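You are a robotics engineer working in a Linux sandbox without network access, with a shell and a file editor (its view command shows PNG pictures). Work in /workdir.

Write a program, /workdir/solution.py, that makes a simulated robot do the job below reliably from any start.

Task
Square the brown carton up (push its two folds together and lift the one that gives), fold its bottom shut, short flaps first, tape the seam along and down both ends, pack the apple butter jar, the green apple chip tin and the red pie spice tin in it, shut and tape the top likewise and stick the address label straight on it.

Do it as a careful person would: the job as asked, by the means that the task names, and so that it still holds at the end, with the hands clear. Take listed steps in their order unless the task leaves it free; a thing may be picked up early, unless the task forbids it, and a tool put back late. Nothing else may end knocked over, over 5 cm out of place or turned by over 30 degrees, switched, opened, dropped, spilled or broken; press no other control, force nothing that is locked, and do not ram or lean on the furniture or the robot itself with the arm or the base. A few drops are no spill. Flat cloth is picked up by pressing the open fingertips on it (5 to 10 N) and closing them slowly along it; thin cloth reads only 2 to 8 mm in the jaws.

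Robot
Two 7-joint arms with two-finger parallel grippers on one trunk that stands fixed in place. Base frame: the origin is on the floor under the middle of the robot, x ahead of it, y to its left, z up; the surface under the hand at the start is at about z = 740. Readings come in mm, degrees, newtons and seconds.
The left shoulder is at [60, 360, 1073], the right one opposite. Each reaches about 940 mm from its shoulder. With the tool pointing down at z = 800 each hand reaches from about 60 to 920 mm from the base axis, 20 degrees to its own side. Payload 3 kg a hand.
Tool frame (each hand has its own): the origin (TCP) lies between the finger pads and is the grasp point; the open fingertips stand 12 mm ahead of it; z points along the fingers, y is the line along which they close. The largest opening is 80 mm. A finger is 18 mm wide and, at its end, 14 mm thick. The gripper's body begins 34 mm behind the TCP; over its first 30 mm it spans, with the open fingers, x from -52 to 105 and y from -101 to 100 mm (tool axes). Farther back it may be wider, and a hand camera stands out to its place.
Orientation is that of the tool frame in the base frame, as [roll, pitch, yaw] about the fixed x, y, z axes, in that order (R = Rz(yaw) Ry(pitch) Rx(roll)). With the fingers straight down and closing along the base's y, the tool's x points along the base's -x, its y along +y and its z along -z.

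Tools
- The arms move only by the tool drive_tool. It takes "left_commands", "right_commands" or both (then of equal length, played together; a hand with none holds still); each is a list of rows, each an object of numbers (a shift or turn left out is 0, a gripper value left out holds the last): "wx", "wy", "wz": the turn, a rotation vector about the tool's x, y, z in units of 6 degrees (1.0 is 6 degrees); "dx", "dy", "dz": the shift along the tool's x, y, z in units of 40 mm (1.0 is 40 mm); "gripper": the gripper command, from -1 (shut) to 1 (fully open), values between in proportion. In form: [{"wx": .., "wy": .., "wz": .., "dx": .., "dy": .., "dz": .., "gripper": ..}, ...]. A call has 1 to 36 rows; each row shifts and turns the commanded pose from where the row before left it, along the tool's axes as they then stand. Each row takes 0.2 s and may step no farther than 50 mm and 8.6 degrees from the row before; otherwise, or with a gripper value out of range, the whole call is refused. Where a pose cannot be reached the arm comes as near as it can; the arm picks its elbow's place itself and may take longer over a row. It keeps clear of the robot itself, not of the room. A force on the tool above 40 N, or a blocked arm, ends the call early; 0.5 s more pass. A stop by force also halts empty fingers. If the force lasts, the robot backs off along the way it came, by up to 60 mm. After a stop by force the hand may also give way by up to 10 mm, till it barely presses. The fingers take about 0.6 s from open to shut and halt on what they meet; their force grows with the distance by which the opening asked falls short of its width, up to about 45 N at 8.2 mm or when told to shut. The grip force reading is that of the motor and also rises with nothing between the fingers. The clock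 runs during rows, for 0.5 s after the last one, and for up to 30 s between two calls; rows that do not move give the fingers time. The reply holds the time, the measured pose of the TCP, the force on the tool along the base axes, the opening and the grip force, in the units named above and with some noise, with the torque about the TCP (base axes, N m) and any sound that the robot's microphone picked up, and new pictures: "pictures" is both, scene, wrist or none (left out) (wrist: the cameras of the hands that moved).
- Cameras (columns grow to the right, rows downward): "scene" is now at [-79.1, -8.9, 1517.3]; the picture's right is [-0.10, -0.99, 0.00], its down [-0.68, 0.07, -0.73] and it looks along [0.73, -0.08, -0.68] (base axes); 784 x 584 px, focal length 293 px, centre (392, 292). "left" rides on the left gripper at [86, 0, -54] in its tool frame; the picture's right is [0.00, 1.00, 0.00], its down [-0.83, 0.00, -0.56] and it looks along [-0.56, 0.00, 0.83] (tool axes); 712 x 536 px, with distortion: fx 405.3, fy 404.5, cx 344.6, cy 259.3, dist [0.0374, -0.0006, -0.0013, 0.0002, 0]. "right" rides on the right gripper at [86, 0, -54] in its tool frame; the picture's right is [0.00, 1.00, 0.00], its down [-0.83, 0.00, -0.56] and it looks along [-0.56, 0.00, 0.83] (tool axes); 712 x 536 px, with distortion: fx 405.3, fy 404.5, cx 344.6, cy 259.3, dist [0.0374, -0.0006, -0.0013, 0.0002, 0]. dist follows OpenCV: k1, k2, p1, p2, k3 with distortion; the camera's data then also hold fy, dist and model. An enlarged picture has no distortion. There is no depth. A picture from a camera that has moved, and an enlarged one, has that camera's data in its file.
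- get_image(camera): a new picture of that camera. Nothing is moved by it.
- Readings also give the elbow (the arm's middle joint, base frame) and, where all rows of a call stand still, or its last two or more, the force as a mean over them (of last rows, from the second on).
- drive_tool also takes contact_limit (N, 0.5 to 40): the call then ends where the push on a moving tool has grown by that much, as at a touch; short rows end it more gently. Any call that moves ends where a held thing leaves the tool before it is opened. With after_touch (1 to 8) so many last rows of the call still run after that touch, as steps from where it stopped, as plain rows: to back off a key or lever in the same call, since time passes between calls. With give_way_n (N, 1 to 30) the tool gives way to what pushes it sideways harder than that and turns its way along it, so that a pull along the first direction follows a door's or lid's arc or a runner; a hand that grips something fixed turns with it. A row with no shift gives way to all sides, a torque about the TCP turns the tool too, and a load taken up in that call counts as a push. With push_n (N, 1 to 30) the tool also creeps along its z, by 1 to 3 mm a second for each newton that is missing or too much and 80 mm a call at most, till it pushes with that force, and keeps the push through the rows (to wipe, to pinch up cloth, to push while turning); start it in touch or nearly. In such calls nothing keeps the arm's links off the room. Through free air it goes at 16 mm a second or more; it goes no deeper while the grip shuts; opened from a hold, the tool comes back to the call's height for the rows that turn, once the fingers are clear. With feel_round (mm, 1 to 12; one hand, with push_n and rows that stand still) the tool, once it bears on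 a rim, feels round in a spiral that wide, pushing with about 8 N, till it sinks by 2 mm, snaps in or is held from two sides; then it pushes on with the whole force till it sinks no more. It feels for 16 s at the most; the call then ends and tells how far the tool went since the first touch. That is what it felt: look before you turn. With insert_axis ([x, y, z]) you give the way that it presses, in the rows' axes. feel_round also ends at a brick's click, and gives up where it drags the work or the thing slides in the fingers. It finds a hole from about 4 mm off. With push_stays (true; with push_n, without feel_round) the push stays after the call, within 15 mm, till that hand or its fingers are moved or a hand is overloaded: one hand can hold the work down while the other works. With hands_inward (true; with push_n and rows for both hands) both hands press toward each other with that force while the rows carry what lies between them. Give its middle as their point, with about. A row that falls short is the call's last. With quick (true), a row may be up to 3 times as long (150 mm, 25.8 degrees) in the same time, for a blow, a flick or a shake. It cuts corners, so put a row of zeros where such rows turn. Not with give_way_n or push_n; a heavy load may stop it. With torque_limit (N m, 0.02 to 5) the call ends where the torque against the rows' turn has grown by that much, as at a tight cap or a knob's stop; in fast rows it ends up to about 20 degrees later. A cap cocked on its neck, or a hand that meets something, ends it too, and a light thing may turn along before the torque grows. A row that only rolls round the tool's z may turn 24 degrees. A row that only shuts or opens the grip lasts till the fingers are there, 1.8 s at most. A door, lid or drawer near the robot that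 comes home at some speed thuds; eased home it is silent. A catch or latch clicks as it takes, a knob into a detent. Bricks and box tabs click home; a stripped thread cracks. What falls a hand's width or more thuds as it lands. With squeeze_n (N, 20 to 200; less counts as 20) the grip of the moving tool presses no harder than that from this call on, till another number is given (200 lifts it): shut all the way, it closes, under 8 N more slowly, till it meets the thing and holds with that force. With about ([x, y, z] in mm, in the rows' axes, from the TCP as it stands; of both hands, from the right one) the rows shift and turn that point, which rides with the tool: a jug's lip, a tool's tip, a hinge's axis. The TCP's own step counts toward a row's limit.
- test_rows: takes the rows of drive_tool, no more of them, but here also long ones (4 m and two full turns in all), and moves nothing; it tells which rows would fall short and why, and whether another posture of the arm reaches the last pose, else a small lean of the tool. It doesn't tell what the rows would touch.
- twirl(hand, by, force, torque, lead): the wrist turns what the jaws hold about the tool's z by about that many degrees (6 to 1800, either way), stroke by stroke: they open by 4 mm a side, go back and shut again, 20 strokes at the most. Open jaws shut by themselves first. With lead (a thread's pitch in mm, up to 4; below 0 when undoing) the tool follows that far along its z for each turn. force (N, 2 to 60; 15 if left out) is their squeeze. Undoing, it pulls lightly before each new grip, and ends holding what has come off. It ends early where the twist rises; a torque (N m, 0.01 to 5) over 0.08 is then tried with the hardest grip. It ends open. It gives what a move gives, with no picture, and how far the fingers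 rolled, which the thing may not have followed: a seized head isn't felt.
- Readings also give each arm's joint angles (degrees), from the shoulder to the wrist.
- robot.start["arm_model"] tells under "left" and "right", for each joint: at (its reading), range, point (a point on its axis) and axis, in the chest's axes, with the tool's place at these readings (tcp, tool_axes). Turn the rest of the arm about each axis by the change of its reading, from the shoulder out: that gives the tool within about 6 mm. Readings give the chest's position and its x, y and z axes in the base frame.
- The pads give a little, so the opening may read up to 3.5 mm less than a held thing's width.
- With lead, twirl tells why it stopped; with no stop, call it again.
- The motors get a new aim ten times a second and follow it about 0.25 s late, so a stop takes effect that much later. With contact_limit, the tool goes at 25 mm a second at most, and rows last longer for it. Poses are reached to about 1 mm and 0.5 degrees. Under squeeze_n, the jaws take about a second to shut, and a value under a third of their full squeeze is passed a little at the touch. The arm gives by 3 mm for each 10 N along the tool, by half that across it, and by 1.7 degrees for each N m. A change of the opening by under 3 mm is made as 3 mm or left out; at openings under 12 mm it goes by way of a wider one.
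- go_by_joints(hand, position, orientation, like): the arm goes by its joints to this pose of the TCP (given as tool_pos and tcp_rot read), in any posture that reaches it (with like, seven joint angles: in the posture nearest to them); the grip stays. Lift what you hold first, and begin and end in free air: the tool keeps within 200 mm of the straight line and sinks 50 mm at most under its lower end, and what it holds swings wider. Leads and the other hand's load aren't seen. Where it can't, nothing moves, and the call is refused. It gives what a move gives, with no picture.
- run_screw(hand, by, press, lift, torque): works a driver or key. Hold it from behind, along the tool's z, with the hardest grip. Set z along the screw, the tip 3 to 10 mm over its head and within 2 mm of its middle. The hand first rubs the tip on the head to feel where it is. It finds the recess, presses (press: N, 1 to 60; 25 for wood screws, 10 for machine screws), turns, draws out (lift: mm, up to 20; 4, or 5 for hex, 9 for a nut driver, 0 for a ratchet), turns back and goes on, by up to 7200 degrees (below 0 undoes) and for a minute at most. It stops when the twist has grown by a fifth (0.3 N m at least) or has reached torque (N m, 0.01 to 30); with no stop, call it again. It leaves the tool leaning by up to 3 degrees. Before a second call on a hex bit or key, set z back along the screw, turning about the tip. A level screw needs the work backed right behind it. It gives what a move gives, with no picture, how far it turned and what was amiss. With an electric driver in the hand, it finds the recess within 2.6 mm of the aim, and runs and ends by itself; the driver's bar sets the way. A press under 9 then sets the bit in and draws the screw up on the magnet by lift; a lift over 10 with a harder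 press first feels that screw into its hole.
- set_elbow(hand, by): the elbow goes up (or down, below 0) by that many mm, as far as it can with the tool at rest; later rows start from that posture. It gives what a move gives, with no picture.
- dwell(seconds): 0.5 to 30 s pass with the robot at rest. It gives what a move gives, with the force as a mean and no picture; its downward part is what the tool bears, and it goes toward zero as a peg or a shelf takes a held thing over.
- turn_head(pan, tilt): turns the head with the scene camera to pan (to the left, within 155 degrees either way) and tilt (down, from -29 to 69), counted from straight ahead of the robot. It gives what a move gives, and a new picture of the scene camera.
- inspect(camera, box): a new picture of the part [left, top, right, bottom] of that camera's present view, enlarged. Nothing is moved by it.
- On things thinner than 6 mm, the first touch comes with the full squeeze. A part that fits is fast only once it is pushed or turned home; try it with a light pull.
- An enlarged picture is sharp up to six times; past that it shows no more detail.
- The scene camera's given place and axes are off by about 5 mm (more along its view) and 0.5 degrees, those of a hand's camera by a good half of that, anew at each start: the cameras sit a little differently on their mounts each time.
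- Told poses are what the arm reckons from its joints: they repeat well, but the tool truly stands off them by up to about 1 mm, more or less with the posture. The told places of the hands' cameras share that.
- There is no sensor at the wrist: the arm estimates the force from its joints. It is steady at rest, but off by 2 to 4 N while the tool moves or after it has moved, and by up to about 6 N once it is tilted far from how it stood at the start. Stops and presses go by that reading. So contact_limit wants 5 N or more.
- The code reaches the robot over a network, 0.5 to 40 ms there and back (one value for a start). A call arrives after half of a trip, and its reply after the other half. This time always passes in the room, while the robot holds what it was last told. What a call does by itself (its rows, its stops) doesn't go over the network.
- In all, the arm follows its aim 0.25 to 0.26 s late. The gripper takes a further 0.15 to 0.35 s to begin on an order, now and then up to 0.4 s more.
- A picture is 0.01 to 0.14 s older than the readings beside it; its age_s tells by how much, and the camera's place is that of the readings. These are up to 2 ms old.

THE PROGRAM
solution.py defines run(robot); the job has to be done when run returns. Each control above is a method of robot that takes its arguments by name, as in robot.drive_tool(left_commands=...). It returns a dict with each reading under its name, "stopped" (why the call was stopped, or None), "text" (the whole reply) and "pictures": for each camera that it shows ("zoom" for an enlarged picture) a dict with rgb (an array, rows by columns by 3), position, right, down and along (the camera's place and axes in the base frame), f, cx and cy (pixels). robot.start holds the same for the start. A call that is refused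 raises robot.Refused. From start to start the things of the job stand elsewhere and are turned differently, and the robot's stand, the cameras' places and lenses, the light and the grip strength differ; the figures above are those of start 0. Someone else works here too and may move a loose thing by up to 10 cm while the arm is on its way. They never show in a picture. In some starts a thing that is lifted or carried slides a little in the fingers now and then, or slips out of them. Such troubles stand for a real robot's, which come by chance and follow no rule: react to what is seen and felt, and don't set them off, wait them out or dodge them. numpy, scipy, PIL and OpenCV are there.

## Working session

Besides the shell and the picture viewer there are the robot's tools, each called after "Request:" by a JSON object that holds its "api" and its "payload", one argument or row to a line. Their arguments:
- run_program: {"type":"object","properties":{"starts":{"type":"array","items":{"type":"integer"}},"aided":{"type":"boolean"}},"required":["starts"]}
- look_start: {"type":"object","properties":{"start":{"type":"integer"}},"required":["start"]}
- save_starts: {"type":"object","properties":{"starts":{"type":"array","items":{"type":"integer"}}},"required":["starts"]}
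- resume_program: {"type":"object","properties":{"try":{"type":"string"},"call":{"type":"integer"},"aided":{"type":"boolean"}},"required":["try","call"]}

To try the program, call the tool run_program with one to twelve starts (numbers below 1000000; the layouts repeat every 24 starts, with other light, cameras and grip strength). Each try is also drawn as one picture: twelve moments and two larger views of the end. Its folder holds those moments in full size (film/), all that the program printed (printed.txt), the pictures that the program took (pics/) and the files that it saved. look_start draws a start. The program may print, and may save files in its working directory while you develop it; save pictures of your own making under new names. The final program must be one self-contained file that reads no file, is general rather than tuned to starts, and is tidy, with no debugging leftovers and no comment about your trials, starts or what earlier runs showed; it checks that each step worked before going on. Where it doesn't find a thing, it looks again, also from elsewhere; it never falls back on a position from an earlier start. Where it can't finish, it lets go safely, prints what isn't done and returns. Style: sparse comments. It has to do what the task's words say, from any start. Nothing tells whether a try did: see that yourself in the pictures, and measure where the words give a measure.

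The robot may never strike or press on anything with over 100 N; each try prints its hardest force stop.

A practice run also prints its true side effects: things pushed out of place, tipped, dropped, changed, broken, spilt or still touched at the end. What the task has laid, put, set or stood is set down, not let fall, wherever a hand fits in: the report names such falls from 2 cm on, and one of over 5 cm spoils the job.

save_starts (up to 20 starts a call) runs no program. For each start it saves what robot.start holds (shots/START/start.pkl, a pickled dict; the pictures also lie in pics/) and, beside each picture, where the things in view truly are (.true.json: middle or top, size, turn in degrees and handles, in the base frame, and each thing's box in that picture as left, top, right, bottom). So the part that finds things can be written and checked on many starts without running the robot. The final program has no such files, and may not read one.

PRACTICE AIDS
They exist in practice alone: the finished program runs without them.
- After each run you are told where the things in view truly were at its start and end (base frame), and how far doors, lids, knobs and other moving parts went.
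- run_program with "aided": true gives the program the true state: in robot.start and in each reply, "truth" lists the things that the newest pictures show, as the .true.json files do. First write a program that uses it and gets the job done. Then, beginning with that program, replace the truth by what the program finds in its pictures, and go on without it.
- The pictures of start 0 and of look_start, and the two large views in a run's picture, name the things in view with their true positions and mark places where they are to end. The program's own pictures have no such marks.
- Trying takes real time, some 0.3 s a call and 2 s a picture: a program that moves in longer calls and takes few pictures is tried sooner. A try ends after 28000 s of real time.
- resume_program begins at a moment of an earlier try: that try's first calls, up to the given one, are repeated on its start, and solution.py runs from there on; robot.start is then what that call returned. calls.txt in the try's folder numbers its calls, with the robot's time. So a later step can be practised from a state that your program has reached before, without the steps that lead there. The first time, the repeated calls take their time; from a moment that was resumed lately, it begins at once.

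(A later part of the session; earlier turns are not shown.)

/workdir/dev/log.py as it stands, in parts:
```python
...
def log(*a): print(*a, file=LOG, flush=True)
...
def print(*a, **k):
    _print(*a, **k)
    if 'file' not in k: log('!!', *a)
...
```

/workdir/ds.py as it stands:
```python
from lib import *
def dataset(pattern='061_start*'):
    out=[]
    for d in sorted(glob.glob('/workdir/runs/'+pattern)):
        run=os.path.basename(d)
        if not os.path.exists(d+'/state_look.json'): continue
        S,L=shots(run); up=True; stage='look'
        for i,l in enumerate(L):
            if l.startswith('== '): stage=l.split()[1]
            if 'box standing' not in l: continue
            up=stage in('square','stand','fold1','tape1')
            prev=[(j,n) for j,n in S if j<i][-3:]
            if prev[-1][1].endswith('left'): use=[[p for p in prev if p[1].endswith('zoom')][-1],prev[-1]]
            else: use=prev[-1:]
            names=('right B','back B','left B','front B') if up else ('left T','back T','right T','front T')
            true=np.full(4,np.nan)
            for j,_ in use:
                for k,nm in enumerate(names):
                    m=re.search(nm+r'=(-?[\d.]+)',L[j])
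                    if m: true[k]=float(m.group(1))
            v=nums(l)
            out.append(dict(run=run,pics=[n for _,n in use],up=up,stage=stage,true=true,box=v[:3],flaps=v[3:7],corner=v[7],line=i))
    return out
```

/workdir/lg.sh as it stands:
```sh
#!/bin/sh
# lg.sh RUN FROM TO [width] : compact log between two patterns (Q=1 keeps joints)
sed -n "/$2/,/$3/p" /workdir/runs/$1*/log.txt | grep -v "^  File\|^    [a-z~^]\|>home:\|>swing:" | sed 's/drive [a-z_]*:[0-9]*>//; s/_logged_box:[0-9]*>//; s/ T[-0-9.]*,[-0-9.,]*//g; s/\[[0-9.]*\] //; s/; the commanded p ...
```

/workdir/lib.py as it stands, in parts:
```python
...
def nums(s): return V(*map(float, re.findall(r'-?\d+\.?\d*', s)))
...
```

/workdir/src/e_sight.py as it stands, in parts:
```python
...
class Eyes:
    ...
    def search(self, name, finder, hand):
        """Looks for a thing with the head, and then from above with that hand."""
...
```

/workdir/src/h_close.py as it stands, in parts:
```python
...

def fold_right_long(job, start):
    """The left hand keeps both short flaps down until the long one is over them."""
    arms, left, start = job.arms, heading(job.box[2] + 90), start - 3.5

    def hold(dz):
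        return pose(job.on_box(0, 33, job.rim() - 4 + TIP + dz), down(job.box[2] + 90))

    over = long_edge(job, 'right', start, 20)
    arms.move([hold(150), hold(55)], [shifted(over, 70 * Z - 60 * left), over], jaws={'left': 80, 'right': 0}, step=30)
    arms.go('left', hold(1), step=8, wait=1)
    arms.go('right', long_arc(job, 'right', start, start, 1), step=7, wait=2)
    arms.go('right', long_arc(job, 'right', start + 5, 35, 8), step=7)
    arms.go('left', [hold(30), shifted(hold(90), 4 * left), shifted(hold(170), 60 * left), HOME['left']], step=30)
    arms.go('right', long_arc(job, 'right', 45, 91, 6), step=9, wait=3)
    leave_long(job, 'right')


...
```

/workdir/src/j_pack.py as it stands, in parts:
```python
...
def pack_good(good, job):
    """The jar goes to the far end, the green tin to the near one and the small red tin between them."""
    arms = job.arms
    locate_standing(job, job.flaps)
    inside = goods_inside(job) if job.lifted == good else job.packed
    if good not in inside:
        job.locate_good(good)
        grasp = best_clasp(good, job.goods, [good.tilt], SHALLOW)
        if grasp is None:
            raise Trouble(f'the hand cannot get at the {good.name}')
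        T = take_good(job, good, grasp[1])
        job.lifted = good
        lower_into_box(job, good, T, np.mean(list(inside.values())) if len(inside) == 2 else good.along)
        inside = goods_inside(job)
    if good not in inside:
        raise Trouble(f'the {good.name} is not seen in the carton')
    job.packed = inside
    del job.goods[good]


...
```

```bash
cd /workdir && cat > t11.py <<'E'
from ds import *
for d in sorted(glob.glob('/workdir/runs/061_*')+glob.glob('/workdir/runs/05[56]_*')):
    L=open(d+'/log.txt').read().split('\n')
    idx=[i for i,l in enumerate(L) if 'fold_right_long' in l and '|l' in l and '|r' in l]
    for i in idx:
        b=[l for l in L[:i] if 'box standing' in l][-1]; a=[l for l in L[i:] if 'box standing' in l][:1]
        if not a: continue
        tb=[l for l in L[:i] if 'get_i' in l][-1]
        F=lambda l: re.search(r' F(\S+)',l.split('|')[-1]).group(1); P=lambda l: nums(re.search(r' p(\S+)',l.split('|')[-1]).group(1))
        b,a=nums(b),nums(a[0]); idle=nums(F(L[i])); li=nums(re.search(r' F(\S+)',L[i]).group(1))
        print(d[-11:],'z%.0f'%P(L[i+2])[2],'corner',b[7],'start',b[6],'true',nums(tb[tb.index('['):].split('] ',1)[1][tb[tb.index('['):].split('] ',1)[1].index('['):])[:2] if tb.count('[')>1 else '', 'hold',(nums(F(L[i+1]))-li)[1:],'pre',(nums(F(L[i+2]))-idle)[1:],'arc',(nums(F(L[i+3]))-idle)[1:],'->',a[6],'moved %.0f'%(a[1]-b[1]))
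E
python3 t11.py | sed 's/true \[[^]]*\]//' | cut -c1-150
```

```text
/055_start0 z993 corner 88.3 start 0.8  hold [0.1 2.4] pre [0.5 8.3] arc [-2.   5.4] -> 43.8 moved 6
/055_start0 z922 corner 90.1 start -11.3  hold [0.  4.3] pre [-3.5  8.2] arc [-3.3  0.8] -> 39.0 moved 4
/055_start3 z992 corner 87.1 start 0.9  hold [-1.3  4.5] pre [0.7 6.7] arc [-3.4  3.5] -> 42.8 moved 7
/055_start3 z921 corner 90.0 start -10.3  hold [-0.9  3.9] pre [-1.2  0.3] arc [-3.1  2.4] -> 36.0 moved 2
/056_start2 z993 corner 86.9 start 0.5  hold [-1.1  3.5] pre [0.6 3.7] arc [-0.6  7.3] -> 42.8 moved 8
/056_start2 z922 corner 90.2 start -6.8  hold [1.4 2.7] pre [-1.   6.3] arc [-3.3  2.9] -> 38.1 moved 3
/056_start4 z992 corner 87.5 start 0.7  hold [0.  4.4] pre [0.4 2.7] arc [-2.2  9.3] -> 43.0 moved 9
/056_start7 z993 corner 87.2 start 0.0  hold [-1.9  4.5] pre [1.9 6.2] arc [-1.2  3.8] -> 42.8 moved 7
/056_start8 z992 corner 88.2 start 0.6  hold [2.2 1.8] pre [2.  5.2] arc [-2.7  2.4] -> 42.8 moved 8
/056_start9 z992 corner 87.1 start -0.1  hold [-0.2  3.4] pre [0.  7.1] arc [-1.2  7.8] -> 43.3 moved 6
/061_start1 z991 corner 87.6 start 0.7  hold [1.  3.1] pre [0.5 1.3] arc [-3.7  4.8] -> 41.4 moved 14
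/061_start1 z920 corner 90.3 start -10.6  hold [1.3 4.6] pre [-1.   4.3] arc [-1.2  2.4] -> 37.2 moved 2
061_start11 z992 corner 87.2 start -0.1  hold [1.5 2.5] pre [1.5 3.6] arc [-1.   5.7] -> 41.9 moved 16
061_start11 z920 corner 90.5 start -13.6  hold [0.2 5.4] pre [-2.2  6.9] arc [-1.3  2. ] -> 38.0 moved 2
061_start12 z993 corner 86.9 start 0.6  hold [1.9 4.1] pre [-1.1  8.9] arc [-5.2  4.9] -> 43.4 moved 4
061_start12 z921 corner 90.2 start -8.0  hold [-0.5  2.6] pre [-1.7  7.4] arc [-3.3  0.9] -> 38.6 moved 4
061_start13 z992 corner 87.4 start 0.4  hold [0.6 2.7] pre [-0.7  4.2] arc [-3.1  6.7] -> 11.4 moved 101
061_start13 z991 corner 88.5 start 11.7  hold [0.8 5.4] pre [0.8 0.8] arc [-0.4  5.1] -> 42.6 moved 6
061_start13 z921 corner 90.0 start -9.7  hold [-1.6  2.3] pre [-3.   8.9] arc [-1.5  1.1] -> 37.9 moved 4
061_start14 z991 corner 87.1 start 0.0  hold [0.7 3.1] pre [-0.4  3.5] arc [-2.7  7.4] -> 10.0 moved 86
061_start14 z991 corner 89.0 start 10.2  hold [1.1 1.7] pre [-0.6  1.1] arc [-4.4  1.3] -> 43.4 moved 6
/061_start4 z991 corner 87.2 start 0.6  hold [-0.7  4.1] pre [-0.8  7.8] arc [-3.5  1.9] -> 43.5 moved 7
/061_start5 z992 corner 87.2 start -0.1  hold [-1.5  3.4] pre [-0.4  2.1] arc [-2.9  6.7] -> 10.2 moved 88
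/061_start5 z990 corner 88.5 start 10.3  hold [1.  4.4] pre [0.8 2.7] arc [-2.3  3.3] -> 42.8 moved 7
/061_start5 z919 corner 90.2 start -16.0  hold [1.8 3.7] pre [-2.5  9.5] arc [-0.2  2.8] -> 37.9 moved 5
/061_start6 z992 corner 87.2 start 0.6  hold [-1.5  4. ] pre [2.8 4.9] arc [-2.6  5.4] -> 42.2 moved 9
/061_start6 z921 corner 90.5 start -11.5  hold [-0.6  4.6] pre [0.3 4.1] arc [-2.4  1.5] -> 37.3 moved 2
/061_start7 z993 corner 86.7 start 0.1  hold [-0.3  3. ] pre [-1.8  5.5] arc [-4.1  2.3] -> 42.7 moved 7
/061_start7 z923 corner 90.1 start -8.8  hold [-0.8  4.4] pre [-1.9  3.1] arc [-4.3  1.5] -> 36.6 moved 2
/061_start9 z992 corner 88.6 start 0.7  hold [-1.4  2.8] pre [0.3 6.5] arc [-2.7  5.5] -> 43.8 moved 8
```

```bash
cd /workdir && for s in 1 5 6 11; do ./lg.sh 061_start$s "== spread" "== red" 150 | grep "lower_into\|take_good:886\|goods_inside " | tail -22 | grep -v "STOP stopped in row . (left hand): the held" | awk 'NR>0' | sed 's/lower_into_box/lib/' | tail -${N:-8}; echo; done;  ./lg.sh 061_start6 "== fold1" "Trying again: the tape" 190 | tail -14
```

```text
301 take_good:886 |l p657.9,410.9,792.6 F0.5,2.4,1.8 o42.7 g24 
302 lib:1630 |l p657.6,409.9,984.3 F-2.5,1.4,-1.2 o42.7 g24 
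303 lib:1633 |l p619.2,11.4,870.2 F-1.0,1.6,0.9 o42.7 g24 
304 lib:1636 |l p621.2,9.7,819.7 F-2.4,2.4,4.7 o42.7 g23 STOP stopped in row 14 (left hand): the force on the tool changed by as much as wa
305 lib:1641 |l p621.8,9.4,818.6 F-2.3,2.0,10.7 o42.7 g24 
306 lib:1642 |l p622.2,9.2,821.5 F-1.2,2.3,1.6 o54.9 g0 
307 lib:1643 |l p619.7,10.7,982.2 F-0.8,1.4,0.5 o54.9 g0 
      goods_inside {'gold': 64.1, 'green': -40.2, 'red': 9.4}

327 take_good:886 |l p557.2,556.6,792.6 F0.2,-2.6,2.5 o42.9 g27 
328 lib:1630 |l p557.0,556.6,984.6 F1.3,-0.5,2.9 o42.9 g27 
329 lib:1633 |l p618.4,11.3,872.5 F-0.8,-1.9,3.3 o42.9 g28 
330 lib:1636 |l p619.3,10.2,817.1 F-3.1,-2.0,14.5 o42.8 g28 
331 lib:1641 |l p619.8,9.7,814.6 F-1.9,-0.4,19.6 o42.8 g27 
332 lib:1642 |l p620.4,9.0,820.0 F-1.0,0.0,5.3 o54.7 g0 
333 lib:1643 |l p617.5,12.0,983.9 F0.5,-1.2,1.1 o54.7 g0 
      goods_inside {'gold': 63.3, 'green': -45.5, 'red': 5.7}

335 take_good:886 |l p606.1,447.7,794.1 F-0.9,-0.8,0.2 o42.7 g37 
336 lib:1630 |l p604.7,448.7,986.4 F-0.5,0.2,-1.1 o42.7 g36 
337 lib:1633 |l p620.8,9.3,874.5 F-0.6,-0.2,-0.7 o42.7 g37 
338 lib:1636 |l p621.8,8.0,818.3 F-0.1,-0.8,10.2 o42.7 g37 
339 lib:1641 |l p622.2,8.1,815.9 F-1.9,0.0,15.6 o42.7 g36 
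340 lib:1642 |l p622.8,7.2,820.9 F0.6,0.8,2.2 o54.7 g0 
341 lib:1643 |l p619.4,9.6,987.0 F0.3,0.5,-0.1 o54.7 g0 
      goods_inside {'gold': 61.9, 'green': -43.9, 'red': 8.5}

292 take_good:886 |l p606.7,436.5,793.5 F-0.5,-0.5,0.6 o42.7 g29 
293 lib:1630 |l p606.1,436.4,984.6 F1.9,0.7,-2.1 o42.7 g29 
294 lib:1633 |l p617.3,13.2,870.8 F0.5,0.1,-1.2 o42.7 g29 
295 lib:1636 |l p619.1,12.1,821.1 F0.8,0.4,3.8 o42.7 g29 STOP stopped in row 14 (left hand): the force on the tool changed by as much as wa
296 lib:1641 |l p619.5,12.6,819.2 F-1.4,2.0,10.2 o42.7 g29 
297 lib:1642 |l p619.8,12.8,821.4 F0.7,0.1,2.7 o54.7 g0 
298 lib:1643 |l p617.6,12.9,982.0 F-0.1,0.5,-1.1 o54.7 g0 
      goods_inside {'gold': 66.7, 'green': -47.8, 'red': 9.8}

173 roll:1398 |r p712.3,18.1,1087.6 F1.5,0.2,2.0 o22.0 g38 heard: rip, rip
174 hold_from_the_side:1359 |l p539.2,14.9,944.0 F-1.3,-1.1,-1.7 o69.6 g0 
175 hold_from_the_side:1360 |l p624.8,72.5,954.3 F-0.6,-0.1,-0.6 o59.6 g0 
176 hold_from_the_side:1362 |l p624.9,72.0,928.2 F-5.9,-0.2,23.1 o59.6 g0 
177 roll:1398 |r p607.8,18.3,1096.5 F-2.1,1.5,-2.9 o22.0 g38 STOP stopped in row 24 (right hand): the force on the tool changed by as much as was asked
178 leave_seam:1436 |r p607.8,18.7,1131.6 F-0.6,2.4,-7.1 o22.0 g38 
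179 leave_seam:1438 |l p450.5,451.1,1056.9 F0.4,-1.0,-0.8 o59.6 g0 
180 leave_seam:1440 |r p586.1,19.5,1172.1 F0.1,0.5,-5.4 o22.0 g38 
181 get_i tape_seam:1483>put_gun_down:1844 back B=90.2 front B=90.3 left B=90.0 left wall=89.9 right B=90.0 right wall=89.9 [613.0, -58.0, 861.0] -1.0 90
182 put_gun_down:1310 |r p683.8,-443.8,883.1 F1.5,-0.9,-5.9 o22.0 g38 heard: snap
183 put_gun_down:1311 |r p683.1,-442.9,764.4 F1.5,0.4,-3.3 o22.0 g38 
184 put_gun_down:1312 |r p683.4,-442.9,764.9 F0.6,0.7,-1.5 o46.1 g0 
185 put_gun_down:1313 |r p682.1,-442.7,874.8 F-0.9,0.4,-2.9 o46.1 g0 
!! Trying again: the tape gun caught on the carton
```

```bash
cd /workdir && ls && wc -l src/*
```

```text
__pycache__
aik.py
bak
dev
ds.py
go.sh
kin.py
lg.sh
lib.py
mk.sh
mont.py
pics
runs
shots
solution.py
src
start0
t1.py
t10.py
t11.py
t12.py
t2.py
t3.py
t4.py
t5.py
t6.py
t7.py
t8.py
t9.py
tools.py
v
x.sh
  120 src/a_math.py
   85 src/b_things.py
  281 src/c_eyes.py
  190 src/d_arms.py
   78 src/e_sight.py
  187 src/f_job.py
  169 src/g_square.py
  126 src/h_close.py
  258 src/i_tape.py
  156 src/j_pack.py
   93 src/k_label.py
   33 src/z_run.py
 1776 total
```

```bash
cd /workdir && cat src/a_math.py src/b_things.py src/c_eyes.py
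```

```text
"""Squares up a flat carton, tapes its bottom, packs it, tapes its top and labels it.

Lengths are in mm, angles in degrees, forces in N, all in the robot's base frame.
"""
import contextlib
import itertools
import math
from collections import namedtuple
from functools import partial

import cv2
import numpy as np
from scipy.spatial.transform import Rotation

X, Y, Z = np.eye(3)
HANDS = ('left', 'right')
TABLE = 740.0


class Trouble(Exception):
    """A step that did not work."""


# ---------------------------------------------------------------- geometry

def V(*values):
    return np.array(values, float)


def sin(degrees):
    return math.sin(math.radians(degrees))


def cos(degrees):
    return math.cos(math.radians(degrees))


def wrap(degrees, period=360):
    return (degrees + period / 2) % period - period / 2


def unit(v):
    return v / np.linalg.norm(v, axis=-1, keepdims=True)


def heading(azimuth):
    return V(cos(azimuth), sin(azimuth), 0)


def azimuth_of(v):
    return math.degrees(math.atan2(v[1], v[0]))


def level(p, z=TABLE):
    return V(p[0], p[1], z)


def apart(p, q):
    return math.hypot(p[0] - q[0], p[1] - q[1])


def rot(axis, degrees):
    return Rotation.from_rotvec(unit(axis) * math.radians(degrees)).as_matrix()


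def pose(p=(0, 0, 0), R=np.eye(3)):
    T = np.eye(4)
    T[:3, :3], T[:3, 3] = R, p
    return T


def inverse(T):
    return pose(-T[:3, :3].T @ T[:3, 3], T[:3, :3].T)


def carry(T, points):
    return np.asarray(points, float) @ T[:3, :3].T + T[:3, 3]


def shifted(T, d):
    return pose(T[:3, 3] + d, T[:3, :3])


def turned(T, point, axis, degrees):
    R = rot(axis, degrees)
    return pose(point + R @ (T[:3, 3] - point), R @ T[:3, :3])


def aim(z, x):
    """Tool axes with the fingers along z and the camera's side as near to x as can be."""
    z = unit(z)
    x = unit(x - (x @ z) * z)
    return np.column_stack([x, np.cross(z, x), z])


def down(azimuth):
    return aim(-Z, heading(azimuth))


def gap(A, B):
    turn = Rotation.from_matrix(A[:3, :3].T @ B[:3, :3]).magnitude()
    return np.linalg.norm(A[:3, 3] - B[:3, 3]), math.degrees(turn)


def between(A, B, t):
    w = Rotation.from_matrix(A[:3, :3].T @ B[:3, :3]).as_rotvec()
    return pose(A[:3, 3] + t * (B[:3, 3] - A[:3, 3]), A[:3, :3] @ Rotation.from_rotvec(w * t).as_matrix())


def standing(place, z=TABLE):
    """The frame of a thing at place = (x, y, azimuth)."""
    return pose(level(place, z), rot(Z, place[2]))


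def block(xs, ys, zs):
    return np.array([(x, y, z) for x in xs for y in ys for z in zs], float)


def drum(centre, radius, zs):
    return np.array([level(centre, z) + radius * heading(a) for z in zs for a in range(0, 360, 12)])


# ---------------------------------------------------------------- the things

HALF_LENGTH, HALF_WIDTH, CARD = 101.7, 71.7, 3.4
LONG_HINGE, SHORT_HINGE, FLAP = 51.0, 47.3, 70.3
FAR, LEFT, NEAR, RIGHT = range(4)
OPEN, SPREAD, SPRUNG, SHUT = V(0, 0, 0, 0), V(0, -48, 0, -48), V(85, 41, 85, 41), V(90, 90, 90, 90)
LABEL_Z = TABLE + 75

# along: its place on the carton's length; tilt: how the hand leans to keep off the short flaps
Good = namedtuple('Good', 'name colour radius height lid_radius lid_height along tilt')
GOODS = (Good('apple butter jar', 'gold', 26, 66, 24.5, 13, 64, -19),
         Good('green apple chip tin', 'green', 27, 70, 27, 24, -55, 35),
         Good('red pie spice tin', 'red', 22, 55, 22, 22, 5, 3))


def carton(corner=90, plus=OPEN, minus=OPEN):
    """Walls and flaps as slabs about the carton's middle: x along the long walls, z through the tube.

    corner is the angle between the walls. plus and minus give how far the flaps at either end of z
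    are folded in, for the walls at +x, +y, -x and -y.
    """
    slant = 70 * heading(corner)
    corners = [100 * X - slant, 100 * X + slant, -100 * X + slant, -100 * X - slant]
    slabs = []
    for i in range(4):
        a, b = corners[i], corners[(i + 1) % 4]
        along, half = unit(b - a), np.linalg.norm(b - a) / 2
        out = np.cross(along, Z)
        middle = (a + b) / 2 + out * CARD / 2
        hinge = LONG_HINGE if i % 2 else SHORT_HINGE
        skin = (-CARD / 2, CARD / 2)
        slabs.append(middle + block((-half, half), skin, (-hinge, hinge)) @ np.array([along, out, Z]))
        for up, folded in ((Z, plus[i]), (-Z, minus[i])):
            axes = np.array([along, cos(folded) * out + sin(folded) * up, cos(folded) * up - sin(folded) * out])
            slabs.append(middle + hinge * up + block((3 - half, half - 3), skin, (0, FLAP)) @ axes)
    return slabs


def placed(T, solids):
    return [carry(T, solid) for solid in solids]


def lying_carton(place, corner):
    """On a long wall; place gives the tube's middle and the way from the left fold to the right one."""
    return placed(standing(place, TABLE + CARD + 70 * sin(corner)) @ pose(R=rot(X, 90)), carton(corner))


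def flat_carton(place):
    return lying_carton(place, 2)


def standing_carton(place, flaps, corner, bottom_up):
    """Bottom up, it stands on its open top flaps; else on its shut bottom."""
    z = TABLE + LONG_HINGE + (FLAP if bottom_up else CARD / 2)
    return placed(standing(place, z), carton(corner, flaps, OPEN if bottom_up else SHUT))


def carton_on_end(place, flaps):
    """Standing on a short wall, its shut bottom ahead."""
    return placed(standing(place, TABLE + HALF_LENGTH + CARD / 2) @ pose(R=rot(Y, 90)), carton(90, SHUT, flaps))


def lid(good, place):
    return [drum(place, good.lid_radius, (TABLE + good.height - good.lid_height, TABLE + good.height - 0.5))]


def gun_frame(place):
    """x runs from the handle to the roller, y to the side of the roll."""
    return standing(place, TABLE + 29)


def gun_red_parts(place):
    handle = np.vstack([block((-150.5, -18.5), (-24.6, -12.2), (-14, 10)), block((-146.5, -22.5), (-28.6, -8.2), (-14, 10)),
                        block((-146.5, -22.5), (-24.6, -12.2), (-18, 14))])
    return placed(gun_frame(place), [handle, drum((37.1, 9), 37.6, (24,))])


def label_sheet(place):
    return placed(standing(place, LABEL_Z), [block((-57, 57), (-38, 38), (0,))])


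def feeder_outline(label):
    return carry(standing(label), block((-34, 86), (-59, 59), (0,)))


# ---------------------------------------------------------------- pictures

class Lens:
    """What is learnt about a camera: the table's colour in it and the error of its told place."""

    def __init__(self, mm, degrees):
        self.grey = V(150, 150, 150)
        self.error = np.zeros(6)
        self.doubt = V(mm, mm, mm, degrees, degrees, degrees)


class View:
    def __init__(self, picture, lens):
        self.lens, self.f, self.centre = lens, picture['f'], V(picture['cx'], picture['cy'])
        rgb = np.ascontiguousarray(picture['rgb'], np.uint8)
        if picture.get('dist') is not None:
            def matrix(fy):
                return np.array([[self.f, 0, picture['cx']], [0, fy, picture['cy']], [0, 0, 1]], float)
            rgb = cv2.undistort(rgb, matrix(picture['fy']), V(*picture['dist']), None, matrix(self.f))
        self.rgb = cv2.GaussianBlur(rgb.astype(np.float32), (0, 0), 0.7)
        self.size = V(rgb.shape[1], rgb.shape[0])
        axes = np.column_stack([picture['right'], picture['down'], picture['along']])
        self.told = pose(picture['position'], Rotation.from_matrix(axes).as_matrix())

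    def frame(self):
        error = self.lens.error
        return self.told @ pose(error[:3], Rotation.from_rotvec(error[3:], degrees=True).as_matrix())

    def project(self, points):
        p = carry(inverse(self.frame()), points)
        return self.centre + self.f * p[..., :2] / np.maximum(p[..., 2:], 1)

    def shows(self, uv, border=0):
        return ((uv >= border) & (uv <= self.size - 1 - border)).all(-1)

    def pixels_per_mm(self, point):
        return self.f / np.linalg.norm(point - self.told[:3, 3])

    def tone(self, colour):
        """How much each pixel is of that colour, from 0 to 1."""
        r, g, b = np.moveaxis(self.rgb / self.lens.grey.astype(np.float32), -1, 0)
        total = r + g + b + 0.4

        def ramp(value, low, high):
            return np.clip((value - low) / (high - low), 0, 1)

        warm = (r - b) / total
        if colour == 'card':
            return ramp(warm, 0.04, 0.15) * ramp((g - b) / total, 0.01, 0.05)
        if colour == 'tape':
            return ramp(warm, 0.25, 0.33) * ramp(g / (r + 0.01), 0.4, 0.5) * ramp(g / (r + 0.01), 0.78, 0.72)
        if colour == 'gold':
            return ramp((np.minimum(r, g) - b) / total, 0.13, 0.21) * ramp(g / (r + 0.01), 0.66, 0.74)
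        if colour == 'green':
            return ramp((g - np.maximum(r, b)) / total, 0.03, 0.15)
        if colour == 'red':
            return ramp((r - 1.6 * np.maximum(g, b)) / total, 0.03, 0.2)
        if colour == 'white':
            return ramp(np.minimum(r, np.minimum(g, b)), 0.3, 1.8)
        if colour == 'paper':
            return ramp(warm, 0.02, 0.04) * ramp(warm, 0.13, 0.11) * ramp(g, 0.85, 1.0)
        if colour == 'dim':
            return ramp(g, 0.8, 0.72) * ramp(warm, 0.13, 0.1)
        if colour == 'dark':
            return ramp(g, 0.6, 0.5) * ramp(warm, 0.015, -0.015)
        return ramp(abs(warm), 0.06, 0.04) * ramp(g, 0.72, 0.8)

    def learn_grey(self, points):
        """Takes the commonest colour at these points for the table's."""
        uv = self.project(points)
        colours = sample(self.rgb, uv[self.shows(uv, 4)][None])[0] + 1
        casts = colours / colours.sum(1, keepdims=True)
        plain = np.linalg.norm(casts - 1 / 3, axis=1) < 0.07
        near = np.linalg.norm(casts - np.median(casts[plain], axis=0), axis=1) < 0.015
        self.lens.grey = np.median(colours[near], axis=0)


def sample(image, uv):
    uv = uv.astype(np.float32)
    return cv2.remap(image, uv[..., 0], uv[..., 1], cv2.INTER_LINEAR, borderValue=0)


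class Plan:
    """A level grid of points, for seeing a picture from straight above."""

    def __init__(self, xs, ys, z, cell=2):
        self.xs, self.ys, self.cell = np.arange(*xs, cell), np.arange(*ys, cell), cell
        self.points = block(self.xs, self.ys, (z,)).reshape(len(self.xs), len(self.ys), 3)

    def tone(self, view, colour):
        return sample(view.tone(colour), view.project(self.points))

    def blobs(self, mask, least, opening=6, closing=0):
        """The points of each patch of at least that area, largest first."""
        mask = mask.astype(np.uint8)
        for operation, mm in ((cv2.MORPH_CLOSE, closing), (cv2.MORPH_OPEN, opening)):
            mask = cv2.morphologyEx(mask, operation, np.ones((int(mm / self.cell) | 1,) * 2, np.uint8))
        _, labels, stats, _ = cv2.connectedComponentsWithStats(mask, connectivity=4)
        areas = stats[1:, cv2.CC_STAT_AREA] * self.cell ** 2
        return [self.points[labels == i + 1][:, :2] for i in np.argsort(-areas) if areas[i] >= least]


def rectangle(points):
    """Middle, azimuth of the long side, length and width of the least rectangle round the points."""
    middle, (a, b), azimuth = cv2.minAreaRect(points.astype(np.float32))
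    return V(*middle), azimuth + (90 if b > a else 0), max(a, b), min(a, b)


def silhouette(view, solids):
    cover = np.zeros(view.rgb.shape[:2], np.uint8)
    for solid in solids:
        hull = cv2.convexHull(np.clip(view.project(solid), -2e3, 4e3).astype(np.float32))
        cv2.fillConvexPoly(cover, np.round(hull * 16).astype(np.int32), 1, shift=4)
    return cover


class Outline:
    """Points on the outline of convex solids, each matched to the picture's nearest falling edge."""

    def __init__(self, view, tone, solids, reach):
        self.view, corners = view, np.vstack(solids)
        self.scale = view.pixels_per_mm(corners.mean(0))
        uv = view.project(corners)
        spacing = max(3, np.ptp(uv, axis=0).sum() / 150)
        rows, first = [], 0
        for solid in solids:
            hull = first + cv2.convexHull(uv[first:first + len(solid)].astype(np.float32), returnPoints=False)[:, 0]
            for i, j in zip(hull, np.roll(hull, -1)):
                n = min(200, int(np.linalg.norm(uv[j] - uv[i]) / spacing + 0.7))
                rows += [(i, j, (k + 0.5) / n) for k in range(n)]
            first += len(solid)
        rows = np.array(rows).reshape(-1, 3)
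        self.i, self.j, self.t = rows[:, 0].astype(int), rows[:, 1].astype(int), rows[:, 2:]
        self.normal = unit(uv[self.j] - uv[self.i])[:, ::-1] * V(1, -1)
        here = self.points(corners)
        beyond = here[:, None] + V(2, 2 + 4 * self.scale)[:, None] * self.normal[:, None]
        keep = view.shows(here, 8) & ~sample(silhouette(view, solids), beyond).any(1)
        self.count = max(keep.sum(), 1)
        offsets = np.arange(-reach * self.scale - 2, reach * self.scale + 2.1, 0.5)
        profile = sample(tone, here[:, None] + offsets[:, None] * self.normal[:, None])
        fall, offsets = np.maximum(profile[:, :-6] - profile[:, 6:], 0), offsets[3:-3]
        peak = (fall * (1 - 0.4 * abs(offsets) / offsets[-1])).argmax(1)
        strength = fall[np.arange(len(fall)), peak]
        weight = np.maximum(fall - strength[:, None] / 2, 0) * (abs(offsets - offsets[peak, None]) < 3.1) + 1e-9
        self.edge = here + ((weight @ offsets) / weight.sum(1))[:, None] * self.normal
        self.keep = keep & (strength > 0.25 * np.ptp(np.percentile(profile, (5, 95))) + 0.04) & view.shows(self.edge, 6)

    def points(self, corners):
        return self.view.project(corners[self.i] * (1 - self.t) + corners[self.j] * self.t)

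    def misfit(self, corners):
        return ((self.points(corners) - self.edge) * self.normal).sum(1)[self.keep] / self.scale


def fit(shape, start, views, colour, reaches=(14, 6, 3, 2), lenses=(), doubt=30):
    """Fits the parameters of shape, and the errors of the given lenses, to its outline in the views.

    Returns the parameters and the share of the outline that matches, in the worst view.
    """
    n, tones = len(start), [view.tone(colour) for view in views]
    prior = np.concatenate([start, np.zeros(6 * len(lenses))])
    doubts = np.concatenate([np.broadcast_to(doubt, n)] + [lens.doubt for lens in lenses])
    p = np.concatenate([start] + [lens.error for lens in lenses])

    def corners(q):
        for k, lens in enumerate(lenses):
            lens.error = q[n + 6 * k:n + 6 * k + 6]
        return np.vstack(shape(q[:n]))

    def misfit(q):
        points = corners(q)
        return np.concatenate([outline.misfit(points) for outline in outlines])

    for reach in reaches:
        outlines = [Outline(view, tone, shape(p[:n]), reach) for view, tone in zip(views, tones)]
        r = misfit(p)
        J = np.column_stack([(misfit(p + 0.05 * axis) - r) / 0.05 for axis in np.eye(len(p))])
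        step = np.zeros(len(p))
        for width in np.geomspace(reach, reach / 4, 5):
            weighted = J.T * (0.4 / (1 + ((r + J @ step) / width) ** 2))
            step = np.linalg.solve(weighted @ J + np.diag(doubts ** -2.0), -weighted @ r - (p - prior) / doubts ** 2)
        p = p + step
        points = corners(p)
    return p[:n], min((abs(o.misfit(points)) < 1.2 + 0.7 / o.scale).sum() / o.count for o in outlines)


def best_fit(shape, starts, view, colour, least, **options):
    fits = [fit(shape, start, [view], colour, **options) for start in starts]
    place, share = max(fits, key=lambda f: f[1], default=(None, 0))
    return place if share >= least else None


def share_of(view, colour, points):
    return float(sample(view.tone(colour), view.project(points)[None]).mean())


# ---------------------------------------------------------------- finding things

Table = namedtuple('Table', 'front left leaflet')


def find_table(view):
    view.learn_grey(Plan((560, 800), (-560, 480), TABLE, 8).points.reshape(-1, 3))
    plan = Plan((200, 1150), (-700, 900), TABLE, 4)
    bare, dim = plan.tone(view, 'table') > 0.5, plan.tone(view, 'dim') > 0.5
    ahead = abs(plan.ys) < 300
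    under = (dim[:, ahead].sum(1) > 4 * bare[:, ahead].sum(1)) & (dim[:, ahead].mean(1) > 0.35) & (plan.xs < 640)
    front = plan.xs[under].max(initial=plan.xs[0]) + 8
    strip = bare[(plan.xs > front + 10) & (plan.xs < front + 100)].mean(0) > 0.3
    off = np.convolve(strip, np.ones(20), 'full')[19:] == 0
    left = plan.ys[np.argmax(off & (plan.ys > 350))] - 4
    behind = (plan.points[..., 0] > front + 250) & (plan.points[..., 0] < front + 620) & (abs(plan.points[..., 1]) < 450)
    sheets = plan.blobs((plan.tone(view, 'paper') > 0.5) & behind, 8000, 20, 12)
    leaflet = cv2.convexHull(sheets[0].astype(np.float32))[:, 0] if sheets else None
    return Table(front, left, leaflet)


def table_plan(table, z):
    return Plan((table.front - 70, table.front + 600), (table.left - 1320, table.left + 10), z)


def find_flat_carton(view, table):
    """The slots between the upper layer's flaps lie nearer to the left fold, which tells the ends apart."""
    def slots(place):
        across = [*range(-110, -60, 3), *range(60, 110, 3)]
        points = carry(standing(place, TABLE + 12), block(range(-44, -15), across, (0,))).reshape(29, -1, 3)
        shades = sample(view.rgb[..., 0], view.project(points)).mean(1)
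        return 1 - shades.min() / (np.median(shades) + 1)

    plan = table_plan(table, TABLE + 9)
    card = (plan.tone(view, 'card') > 0.5) & (plan.points[..., 0] > table.front - 15)
    for blob in plan.blobs(card, 45000, 30, 10)[:2]:
        middle, azimuth, _, _ = rectangle(blob)
        starts = [V(*middle, wrap(azimuth + turn)) for turn in (0, 90, 180, 270)]
        fits = [fit(flat_carton, start, [view], 'card', (25, 14, 6, 3, 2)) for start in starts]
        place, share = max(fits, key=lambda f: min(f[1], 0.5) + slots(f[0]))
        if share > 0.4 and slots(place) > 0.15:
            return place
    return None


def find_good(view, table, good, others=()):
    plan = table_plan(table, TABLE + good.height - 8)
    starts = [blob.mean(0) for blob in plan.blobs(plan.tone(view, good.colour) > 0.5, 900, 14)]
    starts = [p for p in starts if all(apart(p, q) > reach for q, reach in others)]
    return best_fit(lambda p: lid(good, p), starts[:5], view, good.colour, 0.6)


def find_gun(view, table):
    plan = table_plan(table, TABLE + 50)
    blobs = plan.blobs(plan.tone(view, 'red') > 0.5, 1500, 8)[:6]
    starts = []
    for hub in blobs:
        for handle in blobs:
            way = hub.mean(0) - handle.mean(0)
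            if 100 < np.linalg.norm(way) < 165 and rectangle(handle)[2] > 100:
                azimuth = azimuth_of(way) + wrap(rectangle(handle)[1] - azimuth_of(way), 180)
                starts.append(V(*(hub.mean(0) - (rot(Z, azimuth) @ V(37, 9, 0))[:2]), azimuth))
    return best_fit(gun_red_parts, starts, view, 'red', 0.6)


def find_label(view, table):
    """The label's middle and the azimuth from its free end to the end that lies on the feeder."""
    plan = table_plan(table, LABEL_Z)
    dark, white = plan.tone(view, 'dark') > 0.5, plan.tone(view, 'white')
    for feeder in plan.blobs(dark & (plan.points[..., 0] > table.front + 5), 3000, 8, 6)[:4]:
        hull = cv2.convexHull(feeder.astype(np.float32))
        if cv2.contourArea(hull) > 35000:
            continue
        near = np.linalg.norm(plan.points[..., :2] - hull[:, 0].mean(0), axis=-1) < 130
        for sheet in plan.blobs(near & (white > 0.85 * np.percentile(white[near], 95)), 4000, 10, 14)[:1]:
            middle, azimuth, _, _ = rectangle(sheet)
            place = best_fit(label_sheet, [V(*middle, azimuth)], view, 'white', 0.6, reaches=(5, 3, 2))
            if place is not None:
                ends = [share_of(view, 'dark', carry(standing(place, LABEL_Z), block((x,), range(-45, 46, 5), (0,))))
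                        + share_of(view, 'dark', carry(standing(place, LABEL_Z), block((x * 0.8,), (-48, 48), (0,))))
                        for x in (-66, 66)]
                return V(*place[:2], wrap(place[2] + (0 if ends[1] > ends[0] else 180)))
    return None
```

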